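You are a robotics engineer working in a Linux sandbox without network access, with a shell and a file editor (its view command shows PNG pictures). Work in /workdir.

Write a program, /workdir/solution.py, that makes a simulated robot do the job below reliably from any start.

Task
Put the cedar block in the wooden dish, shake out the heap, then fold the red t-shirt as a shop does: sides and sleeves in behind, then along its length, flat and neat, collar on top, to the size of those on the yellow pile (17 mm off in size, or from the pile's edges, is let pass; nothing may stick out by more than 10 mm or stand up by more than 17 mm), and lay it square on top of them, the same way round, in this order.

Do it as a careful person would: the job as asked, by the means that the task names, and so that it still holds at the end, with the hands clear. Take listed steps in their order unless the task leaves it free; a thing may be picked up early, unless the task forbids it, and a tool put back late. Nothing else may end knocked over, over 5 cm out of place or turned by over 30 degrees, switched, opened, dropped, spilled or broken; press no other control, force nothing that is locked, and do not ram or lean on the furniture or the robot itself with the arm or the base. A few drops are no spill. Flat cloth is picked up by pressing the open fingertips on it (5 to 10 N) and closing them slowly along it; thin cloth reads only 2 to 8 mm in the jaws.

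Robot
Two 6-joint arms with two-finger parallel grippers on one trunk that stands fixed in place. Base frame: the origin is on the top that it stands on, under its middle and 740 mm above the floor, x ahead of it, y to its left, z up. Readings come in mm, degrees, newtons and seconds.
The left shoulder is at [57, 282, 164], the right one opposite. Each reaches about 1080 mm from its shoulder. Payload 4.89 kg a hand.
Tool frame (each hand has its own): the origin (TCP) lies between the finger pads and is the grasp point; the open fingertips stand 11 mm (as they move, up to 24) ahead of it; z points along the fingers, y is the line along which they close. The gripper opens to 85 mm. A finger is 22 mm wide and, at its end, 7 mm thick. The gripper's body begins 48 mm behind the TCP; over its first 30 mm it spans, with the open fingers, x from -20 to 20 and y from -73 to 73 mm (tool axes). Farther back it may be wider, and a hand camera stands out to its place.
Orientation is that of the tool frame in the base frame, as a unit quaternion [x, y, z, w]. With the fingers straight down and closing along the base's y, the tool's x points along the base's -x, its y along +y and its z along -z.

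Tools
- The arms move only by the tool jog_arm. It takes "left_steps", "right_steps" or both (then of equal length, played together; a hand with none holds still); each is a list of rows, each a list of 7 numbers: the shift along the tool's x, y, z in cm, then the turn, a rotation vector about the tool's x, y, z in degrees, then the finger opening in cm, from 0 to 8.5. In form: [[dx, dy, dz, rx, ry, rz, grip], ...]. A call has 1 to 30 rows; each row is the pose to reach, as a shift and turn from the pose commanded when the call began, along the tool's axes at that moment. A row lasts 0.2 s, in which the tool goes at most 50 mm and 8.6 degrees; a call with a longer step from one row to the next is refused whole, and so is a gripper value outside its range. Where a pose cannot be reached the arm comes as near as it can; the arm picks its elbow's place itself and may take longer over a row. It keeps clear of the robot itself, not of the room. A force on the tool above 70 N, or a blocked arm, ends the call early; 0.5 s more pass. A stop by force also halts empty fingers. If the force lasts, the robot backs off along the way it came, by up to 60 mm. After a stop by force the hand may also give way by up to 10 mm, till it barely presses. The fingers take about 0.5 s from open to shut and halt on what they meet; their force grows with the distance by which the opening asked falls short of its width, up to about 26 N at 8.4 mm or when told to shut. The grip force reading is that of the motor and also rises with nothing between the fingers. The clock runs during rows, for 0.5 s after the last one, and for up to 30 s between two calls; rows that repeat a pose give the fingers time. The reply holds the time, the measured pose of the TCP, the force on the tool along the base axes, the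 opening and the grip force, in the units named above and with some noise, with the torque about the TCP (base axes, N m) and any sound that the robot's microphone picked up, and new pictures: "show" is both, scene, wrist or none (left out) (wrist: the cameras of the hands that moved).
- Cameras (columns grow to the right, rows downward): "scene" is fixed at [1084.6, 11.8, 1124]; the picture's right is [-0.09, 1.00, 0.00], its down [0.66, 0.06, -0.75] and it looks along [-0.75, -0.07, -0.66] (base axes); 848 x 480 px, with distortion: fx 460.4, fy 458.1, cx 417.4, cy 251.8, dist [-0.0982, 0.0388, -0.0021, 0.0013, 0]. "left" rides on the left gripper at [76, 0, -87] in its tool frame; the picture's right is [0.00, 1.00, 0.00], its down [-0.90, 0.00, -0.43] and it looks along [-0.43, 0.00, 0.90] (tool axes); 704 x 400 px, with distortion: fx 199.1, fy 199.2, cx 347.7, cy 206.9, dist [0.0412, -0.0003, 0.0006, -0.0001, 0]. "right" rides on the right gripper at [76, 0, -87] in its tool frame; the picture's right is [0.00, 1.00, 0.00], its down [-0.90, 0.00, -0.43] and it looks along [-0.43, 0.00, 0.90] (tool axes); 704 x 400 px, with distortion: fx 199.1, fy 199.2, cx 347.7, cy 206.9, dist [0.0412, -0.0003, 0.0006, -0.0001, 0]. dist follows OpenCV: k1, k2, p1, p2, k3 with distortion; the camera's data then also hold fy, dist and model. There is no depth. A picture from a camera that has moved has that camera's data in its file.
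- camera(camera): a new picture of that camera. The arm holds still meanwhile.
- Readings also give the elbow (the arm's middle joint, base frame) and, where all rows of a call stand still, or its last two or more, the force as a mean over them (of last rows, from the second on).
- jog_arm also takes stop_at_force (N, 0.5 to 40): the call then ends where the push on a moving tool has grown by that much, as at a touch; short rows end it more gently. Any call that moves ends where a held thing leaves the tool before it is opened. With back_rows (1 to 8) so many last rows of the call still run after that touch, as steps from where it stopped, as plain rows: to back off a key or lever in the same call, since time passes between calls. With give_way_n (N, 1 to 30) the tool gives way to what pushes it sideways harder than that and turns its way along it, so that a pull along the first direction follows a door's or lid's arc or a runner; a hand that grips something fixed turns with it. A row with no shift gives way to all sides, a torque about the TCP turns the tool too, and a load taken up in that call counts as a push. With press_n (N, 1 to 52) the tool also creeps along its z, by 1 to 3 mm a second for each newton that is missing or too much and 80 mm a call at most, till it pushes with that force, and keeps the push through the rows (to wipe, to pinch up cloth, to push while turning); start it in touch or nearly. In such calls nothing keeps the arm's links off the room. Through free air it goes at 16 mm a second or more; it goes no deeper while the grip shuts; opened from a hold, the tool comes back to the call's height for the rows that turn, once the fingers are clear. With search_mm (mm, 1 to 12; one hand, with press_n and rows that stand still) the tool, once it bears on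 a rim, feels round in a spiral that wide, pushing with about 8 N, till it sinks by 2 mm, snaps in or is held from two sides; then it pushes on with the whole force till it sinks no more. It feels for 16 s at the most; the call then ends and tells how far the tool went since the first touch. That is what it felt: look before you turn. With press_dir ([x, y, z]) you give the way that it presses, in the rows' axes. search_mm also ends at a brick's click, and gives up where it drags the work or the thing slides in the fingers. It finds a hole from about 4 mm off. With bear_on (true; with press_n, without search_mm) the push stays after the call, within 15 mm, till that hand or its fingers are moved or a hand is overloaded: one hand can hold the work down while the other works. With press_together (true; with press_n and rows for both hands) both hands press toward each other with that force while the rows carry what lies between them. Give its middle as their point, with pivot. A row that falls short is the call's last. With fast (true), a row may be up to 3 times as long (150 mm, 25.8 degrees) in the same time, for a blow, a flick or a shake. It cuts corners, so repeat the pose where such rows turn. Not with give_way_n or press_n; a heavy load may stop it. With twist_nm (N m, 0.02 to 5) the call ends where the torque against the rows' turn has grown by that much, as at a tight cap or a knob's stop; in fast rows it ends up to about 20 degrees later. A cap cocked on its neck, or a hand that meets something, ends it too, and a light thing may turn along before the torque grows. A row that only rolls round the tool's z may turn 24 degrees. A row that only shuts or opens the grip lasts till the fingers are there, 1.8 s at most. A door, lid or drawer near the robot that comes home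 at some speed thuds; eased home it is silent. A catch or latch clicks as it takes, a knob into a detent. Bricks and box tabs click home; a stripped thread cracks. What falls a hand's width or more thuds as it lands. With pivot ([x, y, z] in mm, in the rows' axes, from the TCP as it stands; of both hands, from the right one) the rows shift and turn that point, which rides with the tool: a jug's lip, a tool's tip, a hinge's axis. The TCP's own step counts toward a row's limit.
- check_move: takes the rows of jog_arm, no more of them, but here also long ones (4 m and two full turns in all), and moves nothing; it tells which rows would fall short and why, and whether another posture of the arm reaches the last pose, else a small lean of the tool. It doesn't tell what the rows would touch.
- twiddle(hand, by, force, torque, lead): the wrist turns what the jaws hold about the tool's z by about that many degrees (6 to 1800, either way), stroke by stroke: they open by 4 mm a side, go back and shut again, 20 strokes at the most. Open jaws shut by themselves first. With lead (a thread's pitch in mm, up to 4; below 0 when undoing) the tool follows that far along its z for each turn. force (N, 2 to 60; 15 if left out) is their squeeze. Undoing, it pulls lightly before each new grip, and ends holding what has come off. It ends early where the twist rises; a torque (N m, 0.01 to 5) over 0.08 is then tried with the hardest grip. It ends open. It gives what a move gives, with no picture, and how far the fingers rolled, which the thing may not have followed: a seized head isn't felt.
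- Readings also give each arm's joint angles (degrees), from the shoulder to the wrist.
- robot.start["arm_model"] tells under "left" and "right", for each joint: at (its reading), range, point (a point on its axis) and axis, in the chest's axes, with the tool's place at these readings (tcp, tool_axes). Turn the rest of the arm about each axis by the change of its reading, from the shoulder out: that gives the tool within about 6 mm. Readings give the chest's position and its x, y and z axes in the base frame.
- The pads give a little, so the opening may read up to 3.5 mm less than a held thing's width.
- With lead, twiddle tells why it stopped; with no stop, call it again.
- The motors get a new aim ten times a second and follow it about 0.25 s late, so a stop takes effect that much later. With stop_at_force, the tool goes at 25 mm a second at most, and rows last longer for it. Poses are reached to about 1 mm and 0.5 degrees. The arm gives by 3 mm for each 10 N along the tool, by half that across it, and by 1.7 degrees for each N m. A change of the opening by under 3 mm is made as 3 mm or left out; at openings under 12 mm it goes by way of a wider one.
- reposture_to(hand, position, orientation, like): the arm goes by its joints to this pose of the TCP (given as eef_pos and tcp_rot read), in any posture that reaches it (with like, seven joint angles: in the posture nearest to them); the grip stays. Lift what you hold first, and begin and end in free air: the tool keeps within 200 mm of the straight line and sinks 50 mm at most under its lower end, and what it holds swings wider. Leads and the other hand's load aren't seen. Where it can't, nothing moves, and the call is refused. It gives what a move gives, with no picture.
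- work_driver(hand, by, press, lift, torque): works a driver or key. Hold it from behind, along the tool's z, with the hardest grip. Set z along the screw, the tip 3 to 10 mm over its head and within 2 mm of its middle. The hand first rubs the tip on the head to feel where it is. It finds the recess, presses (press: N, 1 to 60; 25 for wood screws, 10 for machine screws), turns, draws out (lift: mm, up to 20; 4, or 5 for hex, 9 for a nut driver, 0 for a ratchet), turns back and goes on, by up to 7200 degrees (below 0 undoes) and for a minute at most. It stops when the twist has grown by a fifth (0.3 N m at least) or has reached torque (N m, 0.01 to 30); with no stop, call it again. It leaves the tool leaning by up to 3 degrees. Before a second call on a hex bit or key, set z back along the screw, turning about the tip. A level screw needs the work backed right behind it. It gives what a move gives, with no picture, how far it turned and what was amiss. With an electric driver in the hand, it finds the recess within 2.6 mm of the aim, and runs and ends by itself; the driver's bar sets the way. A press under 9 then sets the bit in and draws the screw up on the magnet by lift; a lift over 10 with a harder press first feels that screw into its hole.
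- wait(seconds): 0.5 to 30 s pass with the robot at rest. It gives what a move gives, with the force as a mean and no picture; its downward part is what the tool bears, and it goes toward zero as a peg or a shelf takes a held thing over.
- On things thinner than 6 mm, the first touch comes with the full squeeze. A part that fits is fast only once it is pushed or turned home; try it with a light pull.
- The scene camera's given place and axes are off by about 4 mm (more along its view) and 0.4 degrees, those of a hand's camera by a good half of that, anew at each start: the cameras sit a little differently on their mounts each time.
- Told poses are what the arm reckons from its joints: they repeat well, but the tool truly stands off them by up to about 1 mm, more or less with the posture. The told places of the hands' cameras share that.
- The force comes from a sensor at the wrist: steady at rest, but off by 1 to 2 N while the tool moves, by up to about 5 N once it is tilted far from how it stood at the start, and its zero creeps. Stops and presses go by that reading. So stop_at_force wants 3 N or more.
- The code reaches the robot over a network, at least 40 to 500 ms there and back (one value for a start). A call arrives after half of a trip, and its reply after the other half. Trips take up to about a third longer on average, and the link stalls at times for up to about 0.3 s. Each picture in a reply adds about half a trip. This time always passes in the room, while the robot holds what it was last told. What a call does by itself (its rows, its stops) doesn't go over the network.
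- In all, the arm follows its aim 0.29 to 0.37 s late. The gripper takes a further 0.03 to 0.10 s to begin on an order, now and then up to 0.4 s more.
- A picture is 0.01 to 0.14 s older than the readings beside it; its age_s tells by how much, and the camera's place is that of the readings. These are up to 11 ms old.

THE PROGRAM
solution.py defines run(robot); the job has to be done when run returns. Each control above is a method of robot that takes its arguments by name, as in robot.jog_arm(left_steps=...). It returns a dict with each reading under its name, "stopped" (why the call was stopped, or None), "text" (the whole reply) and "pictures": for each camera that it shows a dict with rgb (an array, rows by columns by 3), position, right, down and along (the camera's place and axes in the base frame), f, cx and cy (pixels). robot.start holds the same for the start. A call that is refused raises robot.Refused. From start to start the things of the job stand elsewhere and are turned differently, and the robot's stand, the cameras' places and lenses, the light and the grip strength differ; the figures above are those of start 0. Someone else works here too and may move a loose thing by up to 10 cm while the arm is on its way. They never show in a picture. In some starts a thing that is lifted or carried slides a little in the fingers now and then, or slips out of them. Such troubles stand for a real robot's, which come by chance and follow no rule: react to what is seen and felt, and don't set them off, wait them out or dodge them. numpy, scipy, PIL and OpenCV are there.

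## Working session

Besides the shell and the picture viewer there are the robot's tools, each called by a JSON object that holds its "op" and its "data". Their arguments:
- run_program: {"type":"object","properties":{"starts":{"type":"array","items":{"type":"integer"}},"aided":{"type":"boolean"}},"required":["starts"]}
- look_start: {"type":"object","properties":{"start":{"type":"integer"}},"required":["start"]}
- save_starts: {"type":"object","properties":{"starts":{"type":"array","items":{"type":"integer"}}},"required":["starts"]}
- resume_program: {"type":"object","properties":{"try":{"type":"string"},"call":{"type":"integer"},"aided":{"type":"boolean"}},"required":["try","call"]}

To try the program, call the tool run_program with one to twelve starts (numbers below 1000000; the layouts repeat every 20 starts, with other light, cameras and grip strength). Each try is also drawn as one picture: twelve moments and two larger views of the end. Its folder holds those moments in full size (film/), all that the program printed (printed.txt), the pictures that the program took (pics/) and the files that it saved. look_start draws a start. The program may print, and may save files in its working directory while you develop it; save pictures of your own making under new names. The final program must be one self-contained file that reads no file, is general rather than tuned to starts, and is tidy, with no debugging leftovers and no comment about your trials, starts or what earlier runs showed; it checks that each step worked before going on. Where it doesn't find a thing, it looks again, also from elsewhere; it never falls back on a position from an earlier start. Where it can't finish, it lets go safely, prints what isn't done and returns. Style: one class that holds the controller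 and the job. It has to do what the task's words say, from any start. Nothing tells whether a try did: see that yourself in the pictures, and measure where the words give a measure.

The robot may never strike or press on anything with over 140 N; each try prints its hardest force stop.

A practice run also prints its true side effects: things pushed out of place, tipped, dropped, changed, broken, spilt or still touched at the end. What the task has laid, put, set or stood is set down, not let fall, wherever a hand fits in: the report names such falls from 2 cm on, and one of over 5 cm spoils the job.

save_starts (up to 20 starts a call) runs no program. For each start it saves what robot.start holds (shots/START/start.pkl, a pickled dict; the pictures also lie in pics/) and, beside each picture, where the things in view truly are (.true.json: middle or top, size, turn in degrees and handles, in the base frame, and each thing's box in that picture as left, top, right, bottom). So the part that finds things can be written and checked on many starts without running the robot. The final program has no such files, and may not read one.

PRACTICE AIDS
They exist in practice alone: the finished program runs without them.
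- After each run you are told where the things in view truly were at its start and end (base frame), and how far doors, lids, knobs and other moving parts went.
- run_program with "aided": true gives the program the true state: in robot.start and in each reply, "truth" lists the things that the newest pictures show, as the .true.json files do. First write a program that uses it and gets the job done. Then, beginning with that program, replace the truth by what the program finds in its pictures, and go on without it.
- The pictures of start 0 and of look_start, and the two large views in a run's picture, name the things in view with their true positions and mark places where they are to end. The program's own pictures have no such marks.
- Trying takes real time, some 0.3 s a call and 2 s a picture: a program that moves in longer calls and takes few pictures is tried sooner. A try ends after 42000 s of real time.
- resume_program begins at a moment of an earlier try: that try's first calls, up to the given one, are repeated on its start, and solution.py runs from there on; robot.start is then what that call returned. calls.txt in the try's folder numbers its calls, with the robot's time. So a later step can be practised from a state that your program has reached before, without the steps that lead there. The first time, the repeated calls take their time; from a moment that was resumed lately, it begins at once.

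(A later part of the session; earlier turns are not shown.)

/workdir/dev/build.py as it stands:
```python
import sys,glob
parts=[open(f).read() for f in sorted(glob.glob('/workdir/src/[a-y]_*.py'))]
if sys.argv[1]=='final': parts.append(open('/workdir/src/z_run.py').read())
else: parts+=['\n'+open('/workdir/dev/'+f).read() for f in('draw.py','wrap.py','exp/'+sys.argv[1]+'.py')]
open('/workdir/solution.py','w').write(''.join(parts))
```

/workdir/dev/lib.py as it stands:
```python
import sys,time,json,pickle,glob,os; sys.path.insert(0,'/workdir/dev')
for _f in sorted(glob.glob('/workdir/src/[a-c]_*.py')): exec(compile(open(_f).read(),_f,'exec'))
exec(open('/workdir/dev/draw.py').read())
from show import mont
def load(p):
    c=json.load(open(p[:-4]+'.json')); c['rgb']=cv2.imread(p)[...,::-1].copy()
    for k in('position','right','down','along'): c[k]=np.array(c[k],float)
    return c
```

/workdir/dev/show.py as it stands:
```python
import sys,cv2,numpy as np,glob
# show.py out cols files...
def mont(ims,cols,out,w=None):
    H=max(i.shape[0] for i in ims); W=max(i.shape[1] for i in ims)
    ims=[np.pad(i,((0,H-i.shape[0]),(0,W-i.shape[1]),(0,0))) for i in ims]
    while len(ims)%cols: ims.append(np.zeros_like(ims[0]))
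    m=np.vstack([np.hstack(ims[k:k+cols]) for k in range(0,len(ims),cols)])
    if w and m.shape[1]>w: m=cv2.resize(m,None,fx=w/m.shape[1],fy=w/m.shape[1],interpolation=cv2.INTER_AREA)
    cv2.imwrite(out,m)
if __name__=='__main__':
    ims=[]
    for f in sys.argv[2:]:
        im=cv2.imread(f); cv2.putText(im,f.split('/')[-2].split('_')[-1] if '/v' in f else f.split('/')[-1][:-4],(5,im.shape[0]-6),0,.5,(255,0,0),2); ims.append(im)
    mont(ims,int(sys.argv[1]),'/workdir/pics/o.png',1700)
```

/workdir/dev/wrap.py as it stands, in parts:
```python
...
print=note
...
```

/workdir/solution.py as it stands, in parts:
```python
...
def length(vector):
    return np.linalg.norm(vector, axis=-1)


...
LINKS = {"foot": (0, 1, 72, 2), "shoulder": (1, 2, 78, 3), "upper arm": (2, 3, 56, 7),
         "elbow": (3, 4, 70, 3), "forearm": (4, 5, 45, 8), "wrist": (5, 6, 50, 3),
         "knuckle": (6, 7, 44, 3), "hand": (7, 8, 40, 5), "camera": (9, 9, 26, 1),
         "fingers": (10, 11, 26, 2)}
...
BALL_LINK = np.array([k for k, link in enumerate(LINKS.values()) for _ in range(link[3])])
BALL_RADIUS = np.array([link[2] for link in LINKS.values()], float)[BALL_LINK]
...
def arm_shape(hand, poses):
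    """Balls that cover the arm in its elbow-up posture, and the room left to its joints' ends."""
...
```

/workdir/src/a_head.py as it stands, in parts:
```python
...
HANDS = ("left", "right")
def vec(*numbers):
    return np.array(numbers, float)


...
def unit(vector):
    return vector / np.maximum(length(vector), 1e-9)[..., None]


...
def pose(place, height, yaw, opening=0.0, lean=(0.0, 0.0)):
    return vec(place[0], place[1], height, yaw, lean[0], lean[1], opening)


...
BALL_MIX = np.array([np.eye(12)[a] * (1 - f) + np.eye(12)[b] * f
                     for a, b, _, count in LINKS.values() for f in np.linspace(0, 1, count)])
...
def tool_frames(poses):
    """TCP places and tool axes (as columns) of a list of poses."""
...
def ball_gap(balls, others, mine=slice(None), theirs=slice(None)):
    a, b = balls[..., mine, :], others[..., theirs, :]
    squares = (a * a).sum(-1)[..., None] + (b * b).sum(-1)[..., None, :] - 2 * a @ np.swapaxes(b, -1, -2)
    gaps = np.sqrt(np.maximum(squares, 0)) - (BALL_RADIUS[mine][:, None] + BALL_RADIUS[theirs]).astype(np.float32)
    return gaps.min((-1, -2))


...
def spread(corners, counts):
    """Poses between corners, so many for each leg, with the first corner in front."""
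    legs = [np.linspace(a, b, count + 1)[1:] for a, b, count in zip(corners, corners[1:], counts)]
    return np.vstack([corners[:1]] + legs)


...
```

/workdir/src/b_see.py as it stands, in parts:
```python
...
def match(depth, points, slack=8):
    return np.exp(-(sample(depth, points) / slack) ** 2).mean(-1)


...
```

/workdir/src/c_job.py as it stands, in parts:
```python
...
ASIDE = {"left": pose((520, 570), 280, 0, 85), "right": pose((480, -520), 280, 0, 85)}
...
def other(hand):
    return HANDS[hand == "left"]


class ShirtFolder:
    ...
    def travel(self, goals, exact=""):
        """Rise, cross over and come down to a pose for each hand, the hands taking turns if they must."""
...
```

```bash
cd /workdir && cat > dev/lg.py <<'E'
import sys,re
# compact log: lg.py run start...
for k in sys.argv[2:]:
    print('==',k); last=None; n=0
    for l in open(f'/workdir/runs/{sys.argv[1]}_start{k}/log.txt'):
        m=re.match(r'\s*(\d+)\s+(\d+)\s+(\d+) (.*)',l)
        if not m:
            if re.match(r'\w*(Error|Refused)|robot',l): print(l.strip()[:160])
            continue
        t=m[4]
        if t.startswith(('find_','edge','== move_block','hung','release','Traceback','== recover')): continue
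        if t.startswith('cloth'): t=re.sub(r"\{'lies_open': ([\d.]+).*",r'\1',t)
        t=re.sub(r' F\[[^\]]*\]','',t).replace('l[520, 570, 280, 0, 0, 0] o=85','').replace(', ',',')
        if t[:40]==last: continue
        last=t[:40]; n+=1
        if n<48: print(m[1],t[:150])
E
python3 dev/lg.py 015 6 8 9 10 17
```

```text
== 6
24 cloth top0.49 hem0.00 ov0.36 w14 dn whole 0.2
24 == draw_out
25   TEXT left hand out of reach,approached as far as the arm can: row 17 (row 17: the arm would meet the robot's body; short by 14.0 mm and 0.0 degrees)
25 setback: an arm fell short of its pose
27 cloth top0.53 hem0.00 ov0.37 w14 dn whole 0.2
27 == draw_out
29 pinched l[56,134,0,0,0,0] o=8.4 r[480,-520,280,0,0,0] o=85.2
31 lay at [60,152,98]
36 cloth top0.00 hem0.56 ov0.38 w24 dn whole 0.29
36 == open_up
38 setback: the cloth is not in the left hand
42 cloth top0.00 hem0.57 ov0.37 w23 dn whole 0.29
42 == open_up
44 setback: the cloth is not in the left hand
48 cloth top0.00 hem0.58 ov0.38 w26 dn whole 0.3
48 == open_up
50   TEXT stopped in row 17 (right hand): the force on the tool passed its limit at 85 N (the readings are from after the stop); the commanded pose is no
50 setback: stopped in row 17 (right hand): the force on the tool passed its limit at 85 N (the readings are from after the stop); the commanded pose is 
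51   TEXT left hand out of reach,approached as far as the arm can: row 16 (row 16: the arm would meet the other arm; short by 9.0 mm and 4.0 degrees)
53 cloth top0.00 hem0.58 ov0.37 w25 dn whole 0.3
53 == open_up
54   TEXT stopped in row 16 (left hand): the force on the tool passed its limit at 74 N (the readings are from after the stop); the commanded pose is now
54 setback: stopped in row 16 (left hand): the force on the tool passed its limit at 74 N (the readings are from after the stop); the commanded pose is n
56 cloth top0.00 hem0.59 ov0.38 w26 dn whole 0.3
56 == open_up
57   TEXT stopped in row 16 (left hand): the force on the tool passed its limit at 70 N (the readings are from after the stop); the commanded pose is now
57 setback: stopped in row 16 (left hand): the force on the tool passed its limit at 70 N (the readings are from after the stop); the commanded pose is n
59 cloth top0.00 hem0.59 ov0.38 w25 dn whole 0.3
59 == open_up
61   TEXT stopped in row 5 (left hand): the force on the tool passed its limit at 70 N (the readings are from after the stop); the commanded pose is now 
61 setback: stopped in row 5 (left hand): the force on the tool passed its limit at 70 N (the readings are from after the stop); the commanded pose is no
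63 cloth top0.00 hem0.58 ov0.37 w26 dn whole 0.3
63 == open_up
65   TEXT stopped in row 12 (left hand): the force on the tool passed its limit at 117 N (the readings are from after the stop); the commanded pose is no
65 setback: stopped in row 12 (left hand): the force on the tool passed its limit at 117 N (the readings are from after the stop); the commanded pose is 
RuntimeError: the shirt does not come to lie flat
== 8
22 cloth top0.00 hem0.46 ov0.19 w34 dn CUT 0.21
24 cloth top0.58 hem0.00 ov0.23 w20 dn whole 0.21
24 == draw_out
26 pinched .1 r[168,110,0,0,0,0] o=8.9
28 lay at [138,5,90]
33 cloth top0.00 hem0.59 ov0.32 w27 dn whole 0.29
33 == open_up
36 pinched l[100,36,2,-30,10,-6] o=8.1 r[384,38,0,180,0,0] o=5.5
39 lay at [207,-310,120]
43   TEXT left hand out of reach,approached as far as the arm can: row 1 (row 1: the arm would meet the other arm; short by 25.0 mm and 1.0 degrees)
43   TEXT right hand out of reach,approached as far as the arm can: row 1 (row 1: the arm would meet the other arm; short by 33.0 mm and 6.0 degrees)
45   TEXT left hand out of reach,approached as far as the arm can: row 1 (row 1: the arm would meet the other arm; short by 21.0 mm and 1.0 degrees)
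45   TEXT right hand out of reach,approached as far as the arm can: row 1 (row 1: the arm would meet the other arm; short by 24.0 mm and 4.0 degrees)
50 setback: the shirt is not to be seen
51   TEXT right hand out of reach,approached as far as the arm can: row 1 (row 1: the arm would meet the other arm; short by 28.0 mm and 0.0 degrees)
54 cloth top0.59 hem0.24 ov0.41 w39 dn whole 0.3
54 == open_up
56 pinched l[292,-208,0,-92,0,0] o=5.2 r[284,-428,4,118,11,-21] o=4.4
59 lay at [228,-187,105]
64 cloth top0.73 hem0.31 ov0.55 w32 dn whole 0.46
64 == open_up
67 pinched l[174,50,0,-28,0,0] o=4.1 r[424,-82,0,152,0,0] o=4.4
69   TEXT stopped in row 4 (right hand): the held thing left the tool; the commanded pose is now the measured one
69 setback: the cloth is not in the right hand
72 lay at [138,5,90]
77 cloth top0.44 hem0.37 ov0.36 w28 dn whole 0.33
77 == open_up
80 pinched l[108,22,2,-40,9,-8] o=4.1 r[546,-54,0,170,0,0] o=4.8
83 lay at [228,-187,105]
88 cloth top0.76 hem0.35 ov0.75 w34 UP whole 0.68
88 == open_up
91 pinched l[160,52,0,-10,0,0] o=4.1 r[454,2,0,170,0,0] o=3.3
94 lay at [240,-310,127]
98   TEXT left hand out of reach,approached as far as the arm can: row 1 (row 1: the arm would meet the other arm; short by 34.0 mm and 2.0 degrees)
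98   TEXT right hand out of reach,approached as far as the arm can: row 1 (row 1: the arm would meet the other arm; short by 23.0 mm and 0.0 degrees)
99 cloth top0.24 hem0.34 ov0.23 w38 dn CUT 0.83
100   TEXT left hand out of reach,approached as far as the arm can: row 1 (row 1: the arm would meet the other arm; short by 24.0 mm and 1.0 degrees)
100   TEXT right hand out of reach,approached as far as the arm can: row 1 (row 1: the arm would meet the other arm; short by 20.0 mm and 0.0 degrees)
101 cloth top0.24 hem0.34 ov0.26 w38 dn CUT 0.83
101 == open_up
102   TEXT left hand out of reach,approached as far as the arm can: row 1 (row 1: the arm would meet the other arm; short by 21.0 mm and 0.0 degrees)
102   TEXT right hand out of reach,approached as far as the arm can: row 1 (row 1: the arm would meet the other arm; short by 12.0 mm and 0.0 degrees)
102 setback: an arm fell short of its pose
103   TEXT right hand out of reach,approached as far as the arm can: row 1 (row 1: the arm would meet the other arm; short by 8.0 mm and 0.0 degrees)
104 cloth top0.27 hem0.38 ov0.33 w27 dn CUT 0.83
105   TEXT left hand out of reach,approached as far as the arm can: row 1 (row 1: the arm would meet the other arm; short by 14.0 mm and 0.0 degrees)
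105   TEXT right hand out of reach,approached as far as the arm can: row 1 (row 1: the arm would meet the other arm; short by 19.0 mm and 0.0 degrees)
RuntimeError: the shirt does not come to lie flat
== 9
22 cloth top0.54 hem0.01 ov0.26 w34 UP CUT 0.21
24 cloth top0.00 hem0.39 ov0.23 w30 dn whole 0.21
24 == draw_out
26 pinched .2 r[210,124,0,0,0,0] o=8.4
28 lay at [138,5,90]
33 cloth top0.38 hem0.28 ov0.36 w45 dn whole 0.24
33 == open_up
36 pinched l[118,30,0,-22,0,0] o=3.2 r[408,72,0,188,0,0] o=4.4
39 lay at [207,-310,128]
42   TEXT left hand out of reach,approached as far as the arm can: row 4 (row 4: the arm would meet the other arm; short by 11.0 mm and 0.0 degrees)
42   TEXT right hand out of reach,approached as far as the arm can: row 4 (row 4: the arm would meet the other arm; short by 5.0 mm and 0.0 degrees)
43   TEXT left hand out of reach,approached as far as the arm can: row 1 (row 1: the arm would meet the other arm; short by 36.0 mm and 1.0 degrees)
43   TEXT right hand out of reach,approached as far as the arm can: row 1 (row 1: the arm would meet the other arm; short by 30.0 mm and 6.0 degrees)
43   TEXT stopped in row 1 (left hand): the arm was blocked (arm near the other arm); the commanded pose is now the measured one
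45   TEXT left hand out of reach,approached as far as the arm can: row 1 (row 1: the arm would meet the other arm; short by 32.0 mm and 0.0 degrees)
45   TEXT right hand out of reach,approached as far as the arm can: row 1 (row 1: the arm would meet the other arm; short by 25.0 mm and 6.0 degrees)
47   TEXT left hand out of reach,approached as far as the arm can: row 1 (row 1: the arm would meet the other arm; short by 25.0 mm and 0.0 degrees)
47   TEXT right hand out of reach,approached as far as the arm can: row 1 (row 1: the arm would meet the other arm; short by 22.0 mm and 4.0 degrees)
47   TEXT stopped in row 1 (left hand): the arm was blocked (arm near the other arm); the commanded pose is now the measured one
49   TEXT left hand out of reach,approached as far as the arm can: row 1 (row 1: the arm would meet the other arm; short by 26.0 mm and 0.0 degrees)
49   TEXT right hand out of reach,approached as far as the arm can: row 1 (row 1: the arm would meet the other arm; short by 22.0 mm and 4.0 degrees)
49   TEXT stopped in row 1 (left hand): the arm was blocked (arm near the other arm); the commanded pose is now the measured one
50 setback: the shirt is not to be seen
51   TEXT left hand out of reach,approached as far as the arm can: row 1 (row 1: the arm would meet the other arm; short by 25.0 mm and 0.0 degrees)
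51   TEXT right hand out of reach,approached as far as the arm can: row 1 (row 1: the arm would meet the other arm; short by 22.0 mm and 4.0 degrees)
51   TEXT stopped in row 1 (left hand): the arm was blocked (arm near the other arm); the commanded pose is now the measured one
53   TEXT left hand out of reach,approached as far as the arm can: row 1 (row 1: the arm would meet the other arm; short by 25.0 mm and 0.0 degrees)
53   TEXT right hand out of reach,approached as far as the arm can: row 1 (row 1: the arm would meet the other arm; short by 22.0 mm and 4.0 degrees)
53   TEXT stopped in row 1 (left hand): the arm was blocked (arm near the other arm); the commanded pose is now the measured one
55   TEXT left hand out of reach,approached as far as the arm can: row 1 (row 1: the arm would meet the other arm; short by 25.0 mm and 0.0 degrees)
55   TEXT right hand out of reach,approached as far as the arm can: row 1 (row 1: the arm would meet the other arm; short by 22.0 mm and 4.0 degrees)
55   TEXT stopped in row 1 (left hand): the arm was blocked (arm near the other arm); the commanded pose is now the measured one
57   TEXT left hand out of reach,approached as far as the arm can: row 1 (row 1: the arm would meet the other arm; short by 25.0 mm and 0.0 degrees)
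57   TEXT right hand out of reach,approached as far as the arm can: row 1 (row 1: the arm would meet the other arm; short by 22.0 mm and 4.0 degrees)
57   TEXT stopped in row 1 (left hand): the arm was blocked (arm near the other arm); the commanded pose is now the measured one
58 setback: the shirt is not to be seen
59   TEXT left hand out of reach,approached as far as the arm can: row 1 (row 1: the arm would meet the other arm; short by 25.0 mm and 0.0 degrees)
59   TEXT right hand out of reach,approached as far as the arm can: row 1 (row 1: the arm would meet the other arm; short by 22.0 mm and 4.0 degrees)
59   TEXT stopped in row 1 (left hand): the arm was blocked (arm near the other arm); the commanded pose is now the measured one
61   TEXT left hand out of reach,approached as far as the arm can: row 1 (row 1: the arm would meet the other arm; short by 25.0 mm and 0.0 degrees)
61   TEXT right hand out of reach,approached as far as the arm can: row 1 (row 1: the arm would meet the other arm; short by 22.0 mm and 4.0 degrees)
61   TEXT stopped in row 1 (left hand): the arm was blocked (arm near the other arm); the commanded pose is now the measured one
63   TEXT left hand out of reach,approached as far as the arm can: row 1 (row 1: the arm would meet the other arm; short by 25.0 mm and 0.0 degrees)
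63   TEXT right hand out of reach,approached as far as the arm can: row 1 (row 1: the arm would meet the other arm; short by 22.0 mm and 4.0 degrees)
63   TEXT stopped in row 1 (left hand): the arm was blocked (arm near the other arm); the commanded pose is now the measured one
65   TEXT left hand out of reach,approached as far as the arm can: row 1 (row 1: the arm would meet the other arm; short by 25.0 mm and 0.0 degrees)
65   TEXT right hand out of reach,approached as far as the arm can: row 1 (row 1: the arm would meet the other arm; short by 22.0 mm and 4.0 degrees)
RuntimeError: the shirt does not come to lie flat
AttributeError: 'NoneType' object has no attribute 'mask'
== 10
24 cloth top0.57 hem0.04 ov0.28 w36 UP whole 0.2
24 == draw_out
26 pinched .3 r[68,80,0,0,0,0] o=3.5
28 lay at [93,29,105]
33 cloth top0.00 hem0.70 ov0.49 w25 dn whole 0.4
33 == relayF
Refused: row 1 steps farther than a row can; nothing moved
== 17
28 setback: the block is not to be seen
33 cloth top0.00 hem0.32 ov0.25 w31 dn CUT 0.21
35 cloth top0.00 hem0.34 ov0.24 w29 dn whole 0.21
35 == draw_out
37 pinched .2 r[212,18,0,0,0,0] o=2.4
39 lay at [138,5,90]
44 cloth top0.00 hem0.55 ov0.48 w41 dn whole 0.38
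44 == open_up
47 pinched l[130,8,0,-30,0,0] o=4.8 r[560,8,0,180,0,0] o=2.4
50 lay at [252,-199,112]
55 cloth top0.92 hem0.38 ov0.77 w33 UP whole 0.65
55 == open_up
58 pinched l[142,24,0,-28,0,0] o=4.0 r[532,-184,0,152,0,0] o=3.1
61 lay at [228,-187,105]
66 cloth top0.00 hem0.97 ov0.80 w33 dn whole 0.68
66 == relayF
68 pinched l[446,6,0,-71,0,0] o=3.1 r[534,-254,0,109,0,0] o=3.1
71 lay at [195,-310,150]
73   room -0.1 {'left': [[60,-232,14,-30,28,40,10],[56,-239,64,-30,40,40,20]],'right': [[330,-388,15,150,-12,50,10],[326,-395,64,150,-8,56,20]]}
74   room -3.5 {'right': [[326,-395,95,150,-8,56,20],[414,-120,470,0,8,0,85]],'left': [[56,-239,95,-30,40,40,20],[520,420,280,0,8,8,85]]}
75   TEXT left hand out of reach,approached as far as the arm can: row 1 (row 1: the arm would meet the other arm; short by 13.0 mm and 0.0 degrees)
77   TEXT right hand out of reach,approached as far as the arm can: row 1 (row 1: the arm would meet the other arm; short by 21.0 mm and 0.0 degrees)
77   TEXT stopped in row 1 (left hand): the arm was blocked (arm near the other arm); the commanded pose is now the measured one
79   TEXT left hand out of reach,approached as far as the arm can: row 1 (row 1: the arm would meet the other arm; short by 43.0 mm and 0.0 degrees)
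82 setback: the shirt is not to be seen
83   TEXT left hand out of reach,approached as far as the arm can: row 1 (row 1: the arm would meet the other arm; short by 43.0 mm and 0.0 degrees)
90 setback: the shirt is not to be seen
91   TEXT left hand out of reach,approached as far as the arm can: row 1 (row 1: the arm would meet the other arm; short by 43.0 mm and 0.0 degrees)
98 setback: the shirt is not to be seen
99   TEXT left hand out of reach,approached as far as the arm can: row 1 (row 1: the arm would meet the other arm; short by 43.0 mm and 0.0 degrees)
106 setback: the shirt is not to be seen
107   TEXT left hand out of reach,approached as far as the arm can: row 1 (row 1: the arm would meet the other arm; short by 43.0 mm and 0.0 degrees)
114 setback: the shirt is not to be seen
RuntimeError: the shirt does not come to lie flat
AttributeError: 'NoneType' object has no attribute 'mask'
```

```bash
cd /workdir && grep -n "release\|room" runs/015_start9/log.txt | head -5; grep -n "release" runs/015_start8/log.txt | cut -c1-150; sed -n '38,50p' runs/015_start9/calls.txt | cut -c1-600
```

```text
8: 16    25    41 release l[520, 570, 280, 0, 0, 0] o=85.2 F[1, 0, 0] r[444, -481, 18, 18, 0, 0] o=34.8 F[0, 0, 0]
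17: 30    60   895 release l[520, 570, 280, 0, 0, 0] o=85.2 F[1, 0, 0] r[138, 5, 7, 0, 14, 0] o=7.2 F[5, -1, 16]
23: 41    98  1639 release l[101, -174, 7, -82, 0, 8] o=3.2 F[3, 0, 6] r[313, -446, 7, 128, 6, 0] o=2.0 F[-1, 2, 0]
8: 16    24    40 release l[520, 570, 280, 0, 0, 0] o=85.1 F[0, 0, 0] r[476, -527, 18, 0, 0, 0] o=34.8 F[0, 0, 0]
17: 30    55   776 release l[520, 570, 280, 0, 0, 0] o=85.1 F[0, -1, 0] r[138, 5, 7, 0, 14, 0] o=8.5 F[4, 0, 12]
23: 41    95  1601 release l[124, -167, 7, -90, 0, 6] o=4.1 F[3, 1, 8] r[290, -453, 7, 120, 8, 0] o=3.3 F[0, 1, 1]
38: 61   141  2364 release l[162, 58, 7, -75, 0, 0] o=4.4 F[1, -2, 0] r[294, -432, 7, 135, 8, 0] o=4.4 F[1, 2, 1]
47: 74   187  2828 release l[138, 5, 7, -90, 0, 0] o=3.7 F[1, 0, 0] r[480, -520, 280, 0, 0, 0] o=84.7 F[0, 0, 0]
53: 85   226  3160 release l[162, 58, 7, -105, 0, 0] o=4.1 F[1, -1, -1] r[294, -432, 7, 105, 8, 0] o=4.1 F[1, 1, 0]
59: 96   267  3446 release l[126, -159, 7, -53, 0, 0] o=3.0 F[2, -2, 1] r[354, -461, 7, 127, 0, 0] o=1.9 F[-1, 1, 0]
80:113   305  3722 release l[161, 27, 7, -68, 0, 0] o=4.1 F[1, -1, 0] r[343, -425, 7, 112, 0, 0] o=4.1 F[0, 1, 0]
38 86.8 s jog_arm
39 89.9 s jog_arm
40 93.5 s jog_arm
41 98.3 s jog_arm
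42 99.8 s jog_arm
43 100.6 s jog_arm
44 100.7 s camera
45 101.7 s jog_arm
46 101.8 s camera
47 102.6 s jog_arm
48 102.7 s camera
49 103.5 s jog_arm
50 103.6 s camera
```

View /workdir/runs/015_start9/film.png

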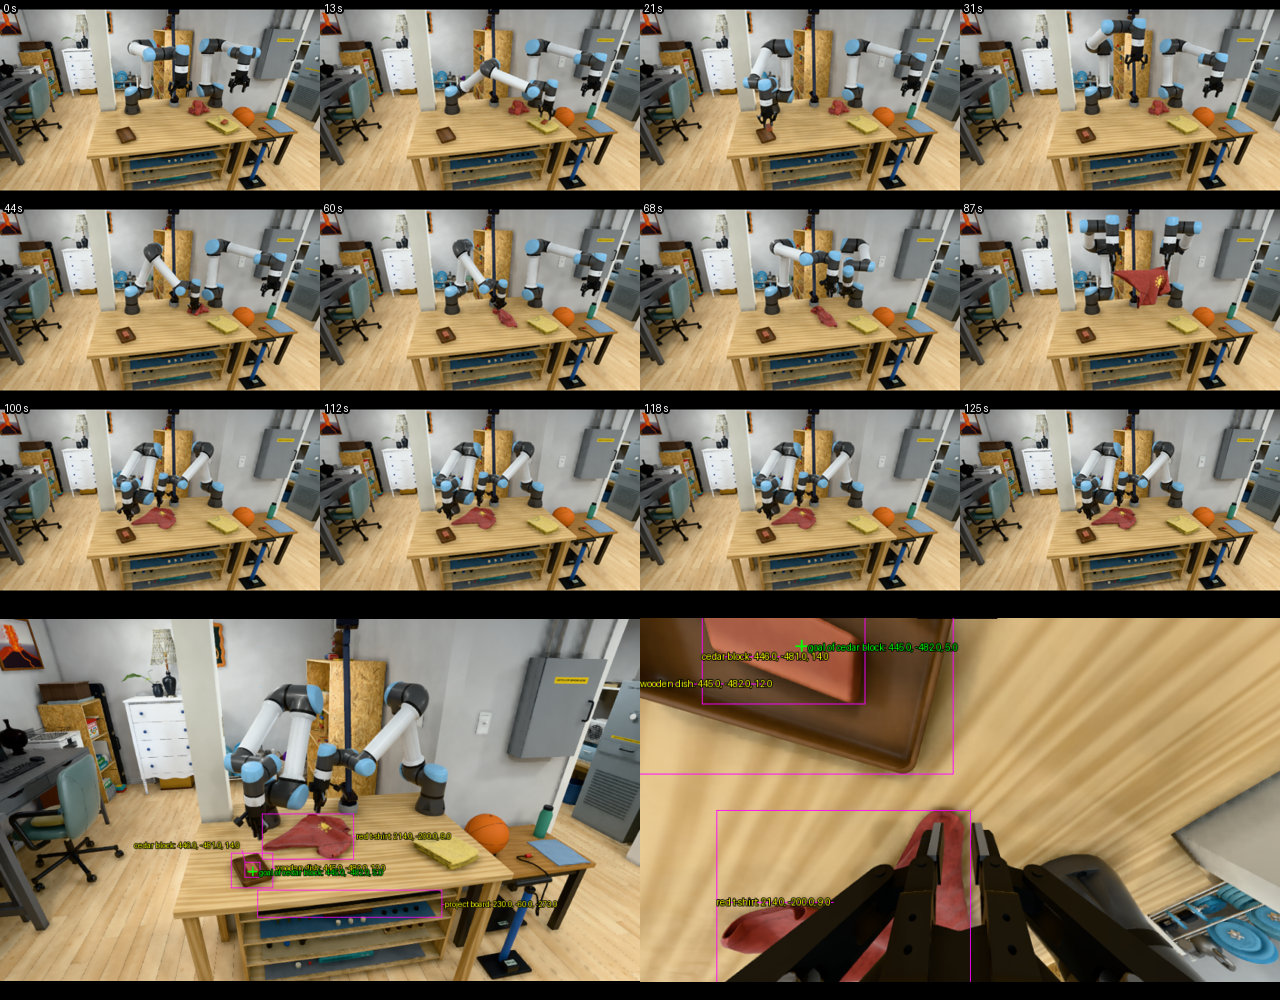

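```bash
cd /workdir && cat > /tmp/t.py <<'E'
exec(open('/workdir/dev/lib.py').read())
names=list(LINKS)
def closest(l,r):
    a=arm_shape('left',np.array([l],float))[0][0]; b=arm_shape('right',np.array([r],float))[0][0]
    g=length(a[:,None]-b)-BALL_RADIUS[:,None]-BALL_RADIUS; i,j=np.unravel_index(g.argmin(),g.shape)
    print(round(g.min()),names[BALL_LINK[i]],names[BALL_LINK[j]],a[i].round(),b[j].round())
closest([101,-174,7,-82,0,8,0],[313,-446,7,128,6,0,0])
closest([101,-174,46,-82,0,8,20],[313,-446,52,128,6,0,20])
closest([124,-167,57,-90,0,6,20],[290,-453,57,120,8,0,20])
closest([124,-167,77,-90,0,6,20],[290,-453,70,120,8,0,20])
closest([10,-174,42,-38,16,6,20],[242,-356,53,142,16,-8,20])
closest([126,-159,72,-53,0,0,20],[354,-461,82,127,0,0,20])
E
python3 /tmp/t.py; grep -rn "check_move" dev/*.py | head; grep -l check_move runs/*/solution.py | head -3; grep -h "fall short\|row.*short" runs/00*/printed.txt runs/00*/log.txt 2>/dev/null | head -5 | cut -c1-400
```

```text
38 hand shoulder [ 101. -155.  142.] [ 136. -305.  164.]
33 hand shoulder [ 101. -161.  139.] [ 136. -305.  164.]
30 knuckle upper arm [ 124. -139.  321.] [  64. -250.  352.]
26 knuckle upper arm [ 124. -139.  341.] [  59. -247.  349.]
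22 knuckle upper arm [  83. -147.  296.] [  53. -264.  286.]
16 knuckle upper arm [ 126. -159.  338.] [  70. -259.  359.]
dev/e1.py:23:        try: r=robot.check_move(**arg); t=r['text']; keys=list(r)
runs/013_start0/solution.py
runs/013_start1/solution.py
runs/013_start10/solution.py
  TEXT right hand out of reach, approached as far as the arm can: row 14 (row 14: the arm would meet the other arm; short by 11.0 mm and 0.0 degrees)
  TEXT right hand out of reach, approached as far as the arm can: row 1 (row 1: the arm would meet the other arm; short by 23.0 mm and 6.0 degrees)
  TEXT right hand out of reach, approached as far as the arm can: row 1 (row 1: the arm would meet the other arm; short by 25.0 mm and 7.0 degrees)
  TEXT left hand out of reach, approached as far as the arm can: row 17 (row 17: the arm would meet the robot's body; short by 13.0 mm and 0.0 degrees)
  TEXT left hand out of reach, approached as far as the arm can: row 17 (row 17: the arm would meet the robot's body; short by 9.0 mm and 0.0 degrees)
```

```bash
cd /workdir && cat dev/e1.py | cut -c1-220; ls runs/001_start* runs/002_start* | head -30; head -c 1500 runs/002_start*/printed.txt
```

```text
import pickle
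def run(robot):
    s=Base(robot); rng=np.random.default_rng(int(abs(robot.start['left_eef_pos'][0])*10)); shots={}
    def shot(n,h): c=s.snap(h); shots[n]=dict(c); shots[n]['truth']=s.truth
    s.snap('scene'); tr=dict(s.truth)
    s.go(right=(A(430,-300,480),down(0,6),85),left=(A(520,260,430),down(0,8),85)); shot('R1','right'); shot('L1','left')
    s.go(right=(A(540,-160,480),down(0,6)),left=(A(480,260,430),down(0,38))); shot('R2','right'); shot('L2','left')
    s.go(right=(A(380,-120,480),down(0,6)),left=(A(560,330,330),down(0,15))); shot('R3','right'); shot('L3','left')
    pickle.dump(shots,open('shots.pkl','wb'))
    s.go(right=(A(450,-200,250),down(0)),left=(A(480,200,250),down(0)))
    out=[]
    for k in range(40):
        c=A(rng.uniform(200,520),rng.uniform(-280,120),0); a=90+rng.uniform(-125,125); z=rng.choice([60,60,250,450]); d=dirv(a)
        mode=rng.integers(3); tilt=rng.choice([0,0,0,30])
        yl,yr=[(a+180,a),(a-90,a-90),(a+90,a+90)][mode]; yl,yr=wrap(yl),wrap(yr)
        Q=Rot.from_rotvec(d*np.radians(tilt)); paths={}
        ws=np.linspace(420,60,25)
        for h,sg,y in (('left',1,yl),('right',-1,yr)):
            p0,R0=s.cmd[h]; P=[c+d*sg*w/2+A(0,0,z) for w in ws]; R=Q*down(y)
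            paths[h]=[(p,R) for p in P]
        if min(clearance(h,*paths[h][i])[0] for h in HANDS for i in(0,12,24))<0: continue
        arg={h+'_steps':[[*map(float,s.cmd[h][1].inv().apply(q-s.cmd[h][0])/10),*map(float,(s.cmd[h][1].inv()*R).as_rotvec(degrees=True)),3.] for q,R in paths[h]] for h in HANDS}
        try: r=robot.check_move(**arg); t=r['text']; keys=list(r)
        except robot.Refused as e: t='REF '+str(e); keys=[]
        note(k,c.round(),round(a),z,mode,tilt,keys if k<3 else '',t[:500]); out.append(({h:[(p,R.as_quat()) for p,R in paths[h]] for h in HANDS},t))
    pickle.dump(out,open('cm.pkl','wb'))
    print(round(time.time()-s.t0))
runs/002_start0:
calls.txt
film
film.png
pics
printed.txt
solution.py
[{'name': 'cedar block', 'centre': [489.0, 259.0, 51.0], 'size': [65.0, 35.0, 18.0], 'yaw': 94.0, 'tilt': 0, 'foot_top_z': [42.0, 60.0]}, {'name': 'wooden dish', 'top': [442.0, -495.0, 5.0], 'size': [100.0, 150.0], 'yaw': 85.0}, {'name': 'red t-shirt', 'centre': [159.0, 197.0, 31.0], 'corners': [[51.0, 221.0, 2.0], [198.0, 104.0, 7.0], [264.0, 186.0, 11.0], [159.0, 311.0, 3.0]], 'top_z': 106.0, 'own_corners': [[227.0, 200.0, 2.0], [169.0, 195.0, 2.0], [124.0, 295.0, 1.0], [214.0, 123.0, 1.0]], 'lies_open': 0.2, 'neck': [59.0, 205.0, 2.0]}, {'name': 'folded child t-shirt', 'centre': [471.0, 262.0, 31.0], 'size': [189.0, 229.0, 21.0], 'yaw': 80.0, 'tilt': 0, 'foot_top_z': [21.0, 42.0]}, {'name': 'folded child t-shirt', 'centre': [474.0, 265.0, 10.0], 'size': [189.0, 229.0, 21.0], 'yaw': 78.0, 'tilt': 0, 'foot_top_z': [0.0, 21.0]}]
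   truth {'centre': [159.0, 197.0, 31.0], 'top_z': 106.0, 'own_corners': [[227.0, 200.0, 2.0], [169.0, 195.0, 2.0], [124.0, 295.0, 1.0], [214.0, 123.0, 1.0]], 'lies_open': 0.2, 'neck': [59.0, 205.0, 2.0]}
[188.95707796 197.         219.94198443] [[-0.90630779  0.         -0.42261826]
 [ 0.          1.          0.        ]
 [ 0.42261826  0.         -0.90630779]]
[t=2.5] a stop=None | l [330, 200, 330] F[1.7, 0.1, 1.2] o=85.0 g=0.1 | r [568, -230, 355] F[-0.2, -0.2, 0.2] o=85.0 g=0.2
time_s: 2.5
left_eef_pos: [329.6, 200.2, 330.0]
left_tcp_rot: [0.001, 0.977, 0.0, -0.214]
left_ft_force: [1.7, 0.1, 1.2]
left_torque: [-0.02, 0.17, 0.0]
left_opening: 85.0ls: cannot access 'runs/001_start*': No such file or directory
```

```bash
cd /workdir && ls runs | head -12 | tr '\n' ' '; f=$(ls runs/*/cm.pkl | head -1); echo $f; python3 -c "
import pickle,glob
for f in glob.glob('runs/*/cm.pkl')[:1]:
    for p,t in pickle.load(open(f,'rb'))[:5]: print(t[:900],'\n')
"; python3 -c "
import pickle
s=pickle.load(open('/workdir/shots/0/start.pkl','rb')); print(s['arm_model']['right'])"
```

```text
002_start0 003_start0 004_start0 005_start0 006_start0 006_start2 006_start5 007_start5 008_start5 009_start5 010_start5 011_start5 runs/013_start0/cm.pkl
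left hand would fall short: row 24, 25 (row 24: the arm would meet the other arm; short by 7.0 mm and 0.0 degrees; no clear posture reaches the last pose from here; it does with the tool turned by [10.0, -28.0, 0.0] degrees about the base axes)
right hand would fall short: row 25 (row 25: the arm would meet the other arm; short by 7.0 mm and 0.0 degrees; another posture of the arm reaches the last pose) 

left hand would fall short: row 1, 3, 4 (row 1: the arm would meet the robot's body; short by 4.0 mm and 1.0 degrees; another posture of the arm reaches the last pose) 

left hand would fall short: row 23 (row 23: the arm would meet the other arm; short by 4.0 mm and 0.0 degrees; another posture of the arm reaches the last pose) 

left hand would fall short: row 20 (row 20: the arm would meet the other arm; short by 5.0 mm and 0.0 degrees; another posture of the arm reaches the last pose) 

left hand would fall short: row 24, 25 (row 24: the arm would meet the other arm; short by 8.0 mm and 0.0 degrees; no clear posture reaches the last pose from here; it does with the tool turned by [-30.0, 5.0, 0.0] degrees about the base axes)
right hand would fall short: row 25 (row 25: the arm would meet the other arm; short by 8.0 mm and 0.0 degrees; another posture of the arm reaches the last pose) 

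{'at': [6.26, 4.56, 0.0, 84.03, 88.58, 90.01, 6.25], 'range': [[-170.0, 170.0], [-95.0, 112.0], [0.0, 0.0], [2.0, 164.0], [-66.0, 273.0], [-170.0, 170.0], [-175.0, 175.0]], 'point': [[60.0, -420.0, 0.0], [44.9, -282.8, 0.0], [44.9, -282.8, 0.0], [92.8, -409.4, 423.7], [482.3, -366.6, 433.4], [468.5, -240.4, 433.4], [567.9, -229.5, 333.4]], 'axis': [[0.0, 0.0, 1.0], [-0.1091, 0.994, 0.0], [0.0, 0.0, 0.0], [-0.1091, 0.994, 0.0], [0.1091, -0.994, 0.0], [-0.994, -0.1091, 0.0001], [-0.0001, -0.0001, -1.0]], 'slides': [False, False, False, False, False, False, False], 'tcp': [567.9, -229.5, 191.3], 'tool_axes': [[-1.0, -0.0002, 0.0001], [-0.0002, 1.0, -0.0001], [-0.0001, -0.0001, -1.0]]}
```

```bash
cd /workdir && cat > dev/exp/calib.py <<'E'
import pickle,re
def experiment(J):
    rng=np.random.default_rng(int(abs(J.at['left'][0])*100)); J.edge=900
    J.travel({'left':pose((480,230),250,-45,0),'right':pose((480,-300),250,45,0)})
    def rnd(h,n):
        P=np.zeros((n,7)); P[:,0]=rng.uniform(0,620,n); P[:,1]=rng.uniform(-520,330,n); P[:,2]=np.where(rng.random(n)<.6,rng.uniform(35,130,n),rng.uniform(130,500,n))
        P[:,3]=rng.uniform(-170,60,n) if h=='left' else rng.uniform(-60,190,n)
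        P[:,4:6]=rng.normal(0,16,(n,2)).clip(-45,45)*(rng.random((n,1))<.6); P[:,6]=rng.choice([0,32,85],n); return P
    def own(h,P):
        b,room=arm_shape(h,P); x,y,z=np.moveaxis(b,-1,0); mv=BALL_LINK>=2
        mast=np.minimum(np.hypot(x+7+0.165*z,y)-24,length(b-vec(15,-35,125))-45)
        return b,room,np.minimum((mast-BALL_RADIUS)[:,mv].min(1),ball_gap(b,b,BALL_LINK>=6,BALL_LINK<=2)),(z-BALL_RADIUS)[:,mv&(BALL_LINK<=6)].min(1)
    def gaps(L,R):
        a,b=own('left',L),own('right',R); return np.stack([ball_gap(a[0],b[0]),a[2],b[2],a[1]+40,b[1]+40,a[3],b[3]],1)
    out=[]; t0=time.time()
    while len(out)<420 and time.time()-t0<900:
        kind=rng.choice([0,0,0,1,2]); n=60; P={h:rnd(h,n) for h in HANDS}; mv=HANDS[kind-1] if kind else rng.choice(HANDS)
        if kind: P[other(mv)][:]=ASIDE[other(mv)]; P[other(mv)][:,0]=560; P[mv][:,0]*=.6
        g=gaps(P['left'],P['right']); oth=np.delete(g,kind,1).min(1); ok=np.flatnonzero((abs(g[:,kind]-15)<20)&(oth>50))
        if not len(ok): continue
        Q={h:P[h][ok[0]] for h in HANDS}; D={h:np.tile(Q[h],(4,1)) for h in HANDS}; D[mv][1:,:3]+=np.eye(3)*4
        g=gaps(D['left'],D['right'])[:,kind]; grad=(g[1:]-g[0])/4; grad[2]*=.3
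        if length(grad)<.45: continue
        d=unit(grad); s=np.linspace((75-g[0])/length(grad),(-25-g[0])/length(grad),24)
        fine={h:np.tile(Q[h],(24,1)) for h in HANDS}; fine[mv][:,:3]+=s[:,None]*d
        path={h:spread(np.array([J.at[h],fine[h][0]]),[24]) for h in HANDS}
        if gaps(path['left'],path['right']).min()<42 or np.delete(gaps(fine['left'],fine['right']),kind,1).min()<40 or fine[mv][:,2].min()<25: continue
        arg={}; rows={}
        for h in HANDS:
            rows[h]=np.vstack([path[h][4::4],fine[h]]); rows[h][:,6]=Q[h][6]; tcp,axes=tool_frames(rows[h]); back=Rotation.from_quat(J.reply[h+'_tcp_rot']).inv()
            arg[h+'_steps']=np.column_stack([back.apply(tcp-J.reply[h+'_eef_pos'])/10,(back*Rotation.from_matrix(axes)).as_rotvec(degrees=True),rows[h][:,6]/10]).tolist()
        try: t=J.robot.r.check_move(**arg)['text']
        except J.robot.Refused as e: t='REF '+str(e)
        out.append((kind,mv,rows,t)); pickle.dump(out,open('cm.pkl','wb'))
E
python3 dev/build.py calib
```

```text
(no output)
```

{"op": "run_program", "data": {"starts": [0,1,2,3]}}

```text
start 0: the program ran to its end; ended at 215 s after 421 calls; force stops 0; side effects: none; picture: runs/016_start0/film.png
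truly, at the start (base frame, mm): cedar block middle [489.0, 259.0, 51.0], turned 94.0 degrees; wooden dish top [442.0, -495.0, 5.0], turned 85.0 degrees; red t-shirt middle [159.0, 197.0, 31.0], its own corners (two of the hem, then the upper outer ends) [[227.0, 200.0, 2.0], [169.0, 195.0, 2.0], [124.0, 295.0, 1.0], [214.0, 123.0, 1.0]], the middle of its top edge [59.0, 205.0, 2.0], 20% lying open; folded child t-shirt middle [471.0, 262.0, 31.0], turned 80.0 degrees; folded child t-shirt middle [474.0, 265.0, 10.0], turned 78.0 degrees
truly, at the end (base frame, mm): cedar block middle [489.0, 259.0, 51.0], turned 94.0 degrees; wooden dish top [442.0, -495.0, 5.0], turned 85.0 degrees; red t-shirt middle [159.0, 197.0, 31.0], its own corners (two of the hem, then the upper outer ends) [[227.0, 200.0, 2.0], [169.0, 195.0, 2.0], [124.0, 295.0, 1.0], [214.0, 123.0, 1.0]], the middle of its top edge [59.0, 205.0, 2.0], 20% lying open; folded child t-shirt middle [471.0, 262.0, 31.0], turned 80.0 degrees; folded child t-shirt middle [474.0, 265.0, 10.0], turned 78.0 degrees; wooden dish middle [442.0, -495.0, 12.0], turned 85.0 degrees
ok 2 238

start 1: the program ran to its end; ended at 43 s after 421 calls; force stops 0; side effects: none; picture: runs/016_start1/film.png
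truly, at the start (base frame, mm): cedar block middle [435.0, 156.0, 51.0], turned 109.0 degrees; wooden dish top [473.0, -518.0, 5.0], turned 71.0 degrees; red t-shirt middle [134.0, 201.0, 31.0], its own corners (two of the hem, then the upper outer ends) [[201.0, 194.0, 2.0], [142.0, 198.0, 2.0], [113.0, 303.0, 1.0], [178.0, 120.0, 1.0]], the middle of its top edge [35.0, 224.0, 2.0], 21% lying open; folded child t-shirt middle [417.0, 155.0, 31.0], turned 95.0 degrees; folded child t-shirt middle [419.0, 158.0, 10.0], turned 93.0 degrees
truly, at the end (base frame, mm): cedar block middle [435.0, 156.0, 51.0], turned 109.0 degrees; wooden dish top [473.0, -518.0, 5.0], turned 71.0 degrees; red t-shirt middle [134.0, 201.0, 31.0], its own corners (two of the hem, then the upper outer ends) [[201.0, 194.0, 2.0], [142.0, 198.0, 2.0], [113.0, 303.0, 1.0], [178.0, 120.0, 1.0]], the middle of its top edge [35.0, 224.0, 2.0], 21% lying open; folded child t-shirt middle [417.0, 155.0, 31.0], turned 95.0 degrees; folded child t-shirt middle [419.0, 158.0, 10.0], turned 93.0 degrees; wooden dish middle [473.0, -518.0, 12.0], turned 71.0 degrees
ok 2 101

start 2: the program ran to its end; ended at 138 s after 421 calls; force stops 0; side effects: none; picture: runs/016_start2/film.png
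truly, at the start (base frame, mm): cedar block middle [471.0, 230.0, 51.0], turned 107.0 degrees; wooden dish top [490.0, -513.0, 5.0], turned 82.0 degrees; red t-shirt middle [179.0, 98.0, 31.0], its own corners (two of the hem, then the upper outer ends) [[247.0, 100.0, 2.0], [188.0, 96.0, 2.0], [145.0, 196.0, 1.0], [234.0, 23.0, 1.0]], the middle of its top edge [79.0, 107.0, 2.0], 20% lying open; folded child t-shirt middle [453.0, 229.0, 31.0], turned 93.0 degrees; folded child t-shirt middle [455.0, 232.0, 10.0], turned 91.0 degrees
truly, at the end (base frame, mm): cedar block middle [471.0, 230.0, 51.0], turned 107.0 degrees; wooden dish top [490.0, -513.0, 5.0], turned 82.0 degrees; red t-shirt middle [179.0, 98.0, 31.0], its own corners (two of the hem, then the upper outer ends) [[247.0, 100.0, 2.0], [188.0, 96.0, 2.0], [145.0, 196.0, 1.0], [234.0, 23.0, 1.0]], the middle of its top edge [79.0, 107.0, 2.0], 20% lying open; folded child t-shirt middle [453.0, 229.0, 31.0], turned 93.0 degrees; folded child t-shirt middle [455.0, 232.0, 10.0], turned 91.0 degrees; wooden dish middle [490.0, -513.0, 12.0], turned 82.0 degrees
ok 2 180

start 3: the program ran to its end; ended at 181 s after 421 calls; force stops 0; side effects: none; picture: runs/016_start3/film.png
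truly, at the start (base frame, mm): cedar block middle [481.0, 276.0, 51.0], turned 115.0 degrees; wooden dish top [519.0, -486.0, 5.0], turned 82.0 degrees; red t-shirt middle [130.0, 210.0, 31.0], its own corners (two of the hem, then the upper outer ends) [[195.0, 226.0, 2.0], [139.0, 210.0, 1.0], [75.0, 299.0, 1.0], [198.0, 149.0, 1.0]], the middle of its top edge [29.0, 198.0, 2.0], 20% lying open; folded child t-shirt middle [464.0, 272.0, 31.0], turned 100.0 degrees; folded child t-shirt middle [466.0, 276.0, 10.0], turned 99.0 degrees; wooden dish middle [519.0, -486.0, 12.0], turned 82.0 degrees
truly, at the end (base frame, mm): cedar block middle [481.0, 276.0, 51.0], turned 115.0 degrees; wooden dish top [519.0, -486.0, 5.0], turned 82.0 degrees; red t-shirt middle [130.0, 210.0, 31.0], its own corners (two of the hem, then the upper outer ends) [[195.0, 226.0, 2.0], [139.0, 210.0, 1.0], [75.0, 299.0, 1.0], [198.0, 149.0, 1.0]], the middle of its top edge [29.0, 198.0, 2.0], 20% lying open; folded child t-shirt middle [464.0, 272.0, 31.0], turned 100.0 degrees; folded child t-shirt middle [466.0, 276.0, 10.0], turned 99.0 degrees; wooden dish middle [519.0, -486.0, 12.0], turned 82.0 degrees
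ok 3 211
```

```bash
cd /workdir && cat > dev/calib.py <<'E'
exec(open('/workdir/dev/lib.py').read())
import re,collections
def samples():
    S=[];skip=collections.Counter()
    for f in glob.glob('/workdir/runs/016*/cm.pkl'):
        for kind,mv,rows,t in pickle.load(open(f,'rb')):
            m=re.findall(r'(left|right) hand would fall short: rows? ([\d, ]+).*?\(row (\d+): ([^;)]*)[;)](?: short by ([\d.]+) mm and ([\d.]+))?',t)
            if not m: S.append((kind,mv,{h:rows[h][-1] for h in HANDS},'none',t)); continue
            m=sorted(m,key=lambda a:int(a[2])); h,_,r,why,sh,dg=m[0]; r=int(r)
            if r<=7: skip[why]+=1; continue
            P={h:rows[h][r-1].copy() for h in HANDS}; step=rows[mv][r-1]-rows[mv][r-2]
            P[mv]-=step*.5
            S.append((kind,mv,P,why,(sh,dg,round(length(step[:3]),1))))
    return S,skip
def segs(hand,poses):
    # true capsules from the chain
    b,_=arm_shape(hand,poses); pts=np.linalg.pinv(BALL_MIX)@b.astype(float)
    foot,sh,sh2,el2,el,w1,w2,w3,hb,cam,f1,f2=np.moveaxis(pts,1,0); up=vec(0,0,1); inw=unit(sh2-sh); ua=unit(el-sh); fa=unit(w1-el); kn=unit(w3-w2); tz=unit(hb-w3); tcp=hb+70*tz
    return {'base':(sh-100*up,sh+20*up,60),'ua0':(sh+38*inw,sh+158*inw,60),'ua':(sh2,sh2+400*ua,50),'el':(el+27*inw,el+147*inw,55),'fa':(el+7*inw+10*fa,el+7*inw+390*fa,38),'w1':(w1-13*inw,w1+127*inw,40),'w2':(w2-10*kn,w2+110*kn,40),'w3':(w3-20*tz,w3+90*tz,40),'grip':(w3+100*tz,tcp-70*tz,40),'cam':(cam,cam,25),'fing':(f1,f2,25)}
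def segdist(a,b):
    s=np.linspace(0,1,40)[:,None,None]; A=a[0]+(a[1]-a[0])*s; d=b[1]-b[0]; t=np.clip(((A-b[0])*d).sum(-1)/np.maximum((d*d).sum(-1),1e-9),0,1)
    return length(A-b[0]-t[...,None]*d).min(0)-a[2]-b[2]
if __name__=='__main__':
    S,skip=samples(); print(len(S),skip,collections.Counter((s[0],s[3]) for s in S))
    A=[s for s in S if s[0]==0 and 'other arm' in s[3]]
    L=segs('left',np.array([s[2]['left'] for s in A])); R=segs('right',np.array([s[2]['right'] for s in A]))
    names=[(a,b) for a in L for b in R]; D=np.array([segdist(L[a],R[b]) for a,b in names]); k=D.argmin(0); G=collections.defaultdict(list)
    for i,j in enumerate(k): G[tuple(sorted(names[j]))].append(D[j,i])
    for n,v in sorted(G.items()): print(n,len(v),np.percentile(v,[0,10,50,90,100]).round())
E
python3 dev/calib.py
```

```text
1675 Counter({'the arm would meet the other arm': 5}) Counter({(np.int64(0), 'the arm would meet the other arm'): 612, (np.int64(1), "the arm would meet the robot's body"): 312, (np.int64(2), "the arm would meet the robot's body"): 283, (np.int64(2), 'none'): 182, (np.int64(1), 'none'): 168, (np.int64(0), 'none'): 118})
('base', 'cam') 1 [16. 16. 16. 16. 16.]
('cam', 'cam') 2 [-12. -12. -12. -11. -11.]
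('cam', 'el') 6 [-2.  2. 19. 29. 34.]
('cam', 'fa') 1 [-6. -6. -6. -6. -6.]
('cam', 'fing') 5 [-17. -16.  -8.  -2.   1.]
('cam', 'grip') 2 [-14. -13.  -8.  -3.  -2.]
('cam', 'ua') 13 [-14.  -8.  14.  25.  51.]
('cam', 'ua0') 11 [-5.  4. 12. 16. 18.]
('cam', 'w1') 7 [-2. -1.  6.  8. 10.]
('cam', 'w2') 16 [-21. -16.  -2.   8.  15.]
('cam', 'w3') 18 [-22. -17.  -6.   1.   3.]
('el', 'fing') 12 [ 4.  5. 30. 44. 44.]
('el', 'grip') 6 [ 9. 10. 31. 52. 58.]
('el', 'w2') 14 [ 8. 11. 27. 39. 45.]
('el', 'w3') 19 [ 9. 20. 34. 52. 53.]
('fa', 'fing') 5 [-13.  -7.  14.  43.  44.]
('fa', 'grip') 1 [15. 15. 15. 15. 15.]
('fa', 'w2') 4 [-9. -5. 10. 22. 25.]
('fa', 'w3') 4 [2. 4. 6. 9. 9.]
('fing', 'fing') 5 [-15. -15. -12.  -8.  -8.]
('fing', 'grip') 13 [-22. -20.  -9.  -4.  -4.]
('fing', 'ua') 14 [-1.  7. 27. 48. 55.]
('fing', 'ua0') 19 [-10.  -2.   7.  21.  32.]
('fing', 'w1') 7 [-7. -3.  8. 48. 62.]
('fing', 'w2') 64 [-19. -14.  -4.  16.  46.]
('fing', 'w3') 54 [-23. -16.  -6.  17.  42.]
('grip', 'ua') 1 [53. 53. 53. 53. 53.]
('grip', 'ua0') 11 [ 2. 16. 24. 32. 35.]
('grip', 'w1') 3 [ 4.  4.  6. 13. 15.]
('grip', 'w2') 35 [-9. -6.  5. 15. 21.]
('grip', 'w3') 13 [-9.  2.  7. 11. 18.]
('ua', 'w2') 20 [-3. -2. 19. 48. 51.]
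('ua', 'w3') 26 [-4. -0.  3. 26. 33.]
('w1', 'w2') 20 [ 8. 15. 22. 28. 35.]
('w1', 'w3') 1 [7. 7. 7. 7. 7.]
('w2', 'w2') 71 [-14. -12.  -6.   5.  13.]
('w2', 'w3') 75 [-11.  -7.  -0.  13.  21.]
('w3', 'w3') 13 [-6. -3. -1.  5.  6.]
```

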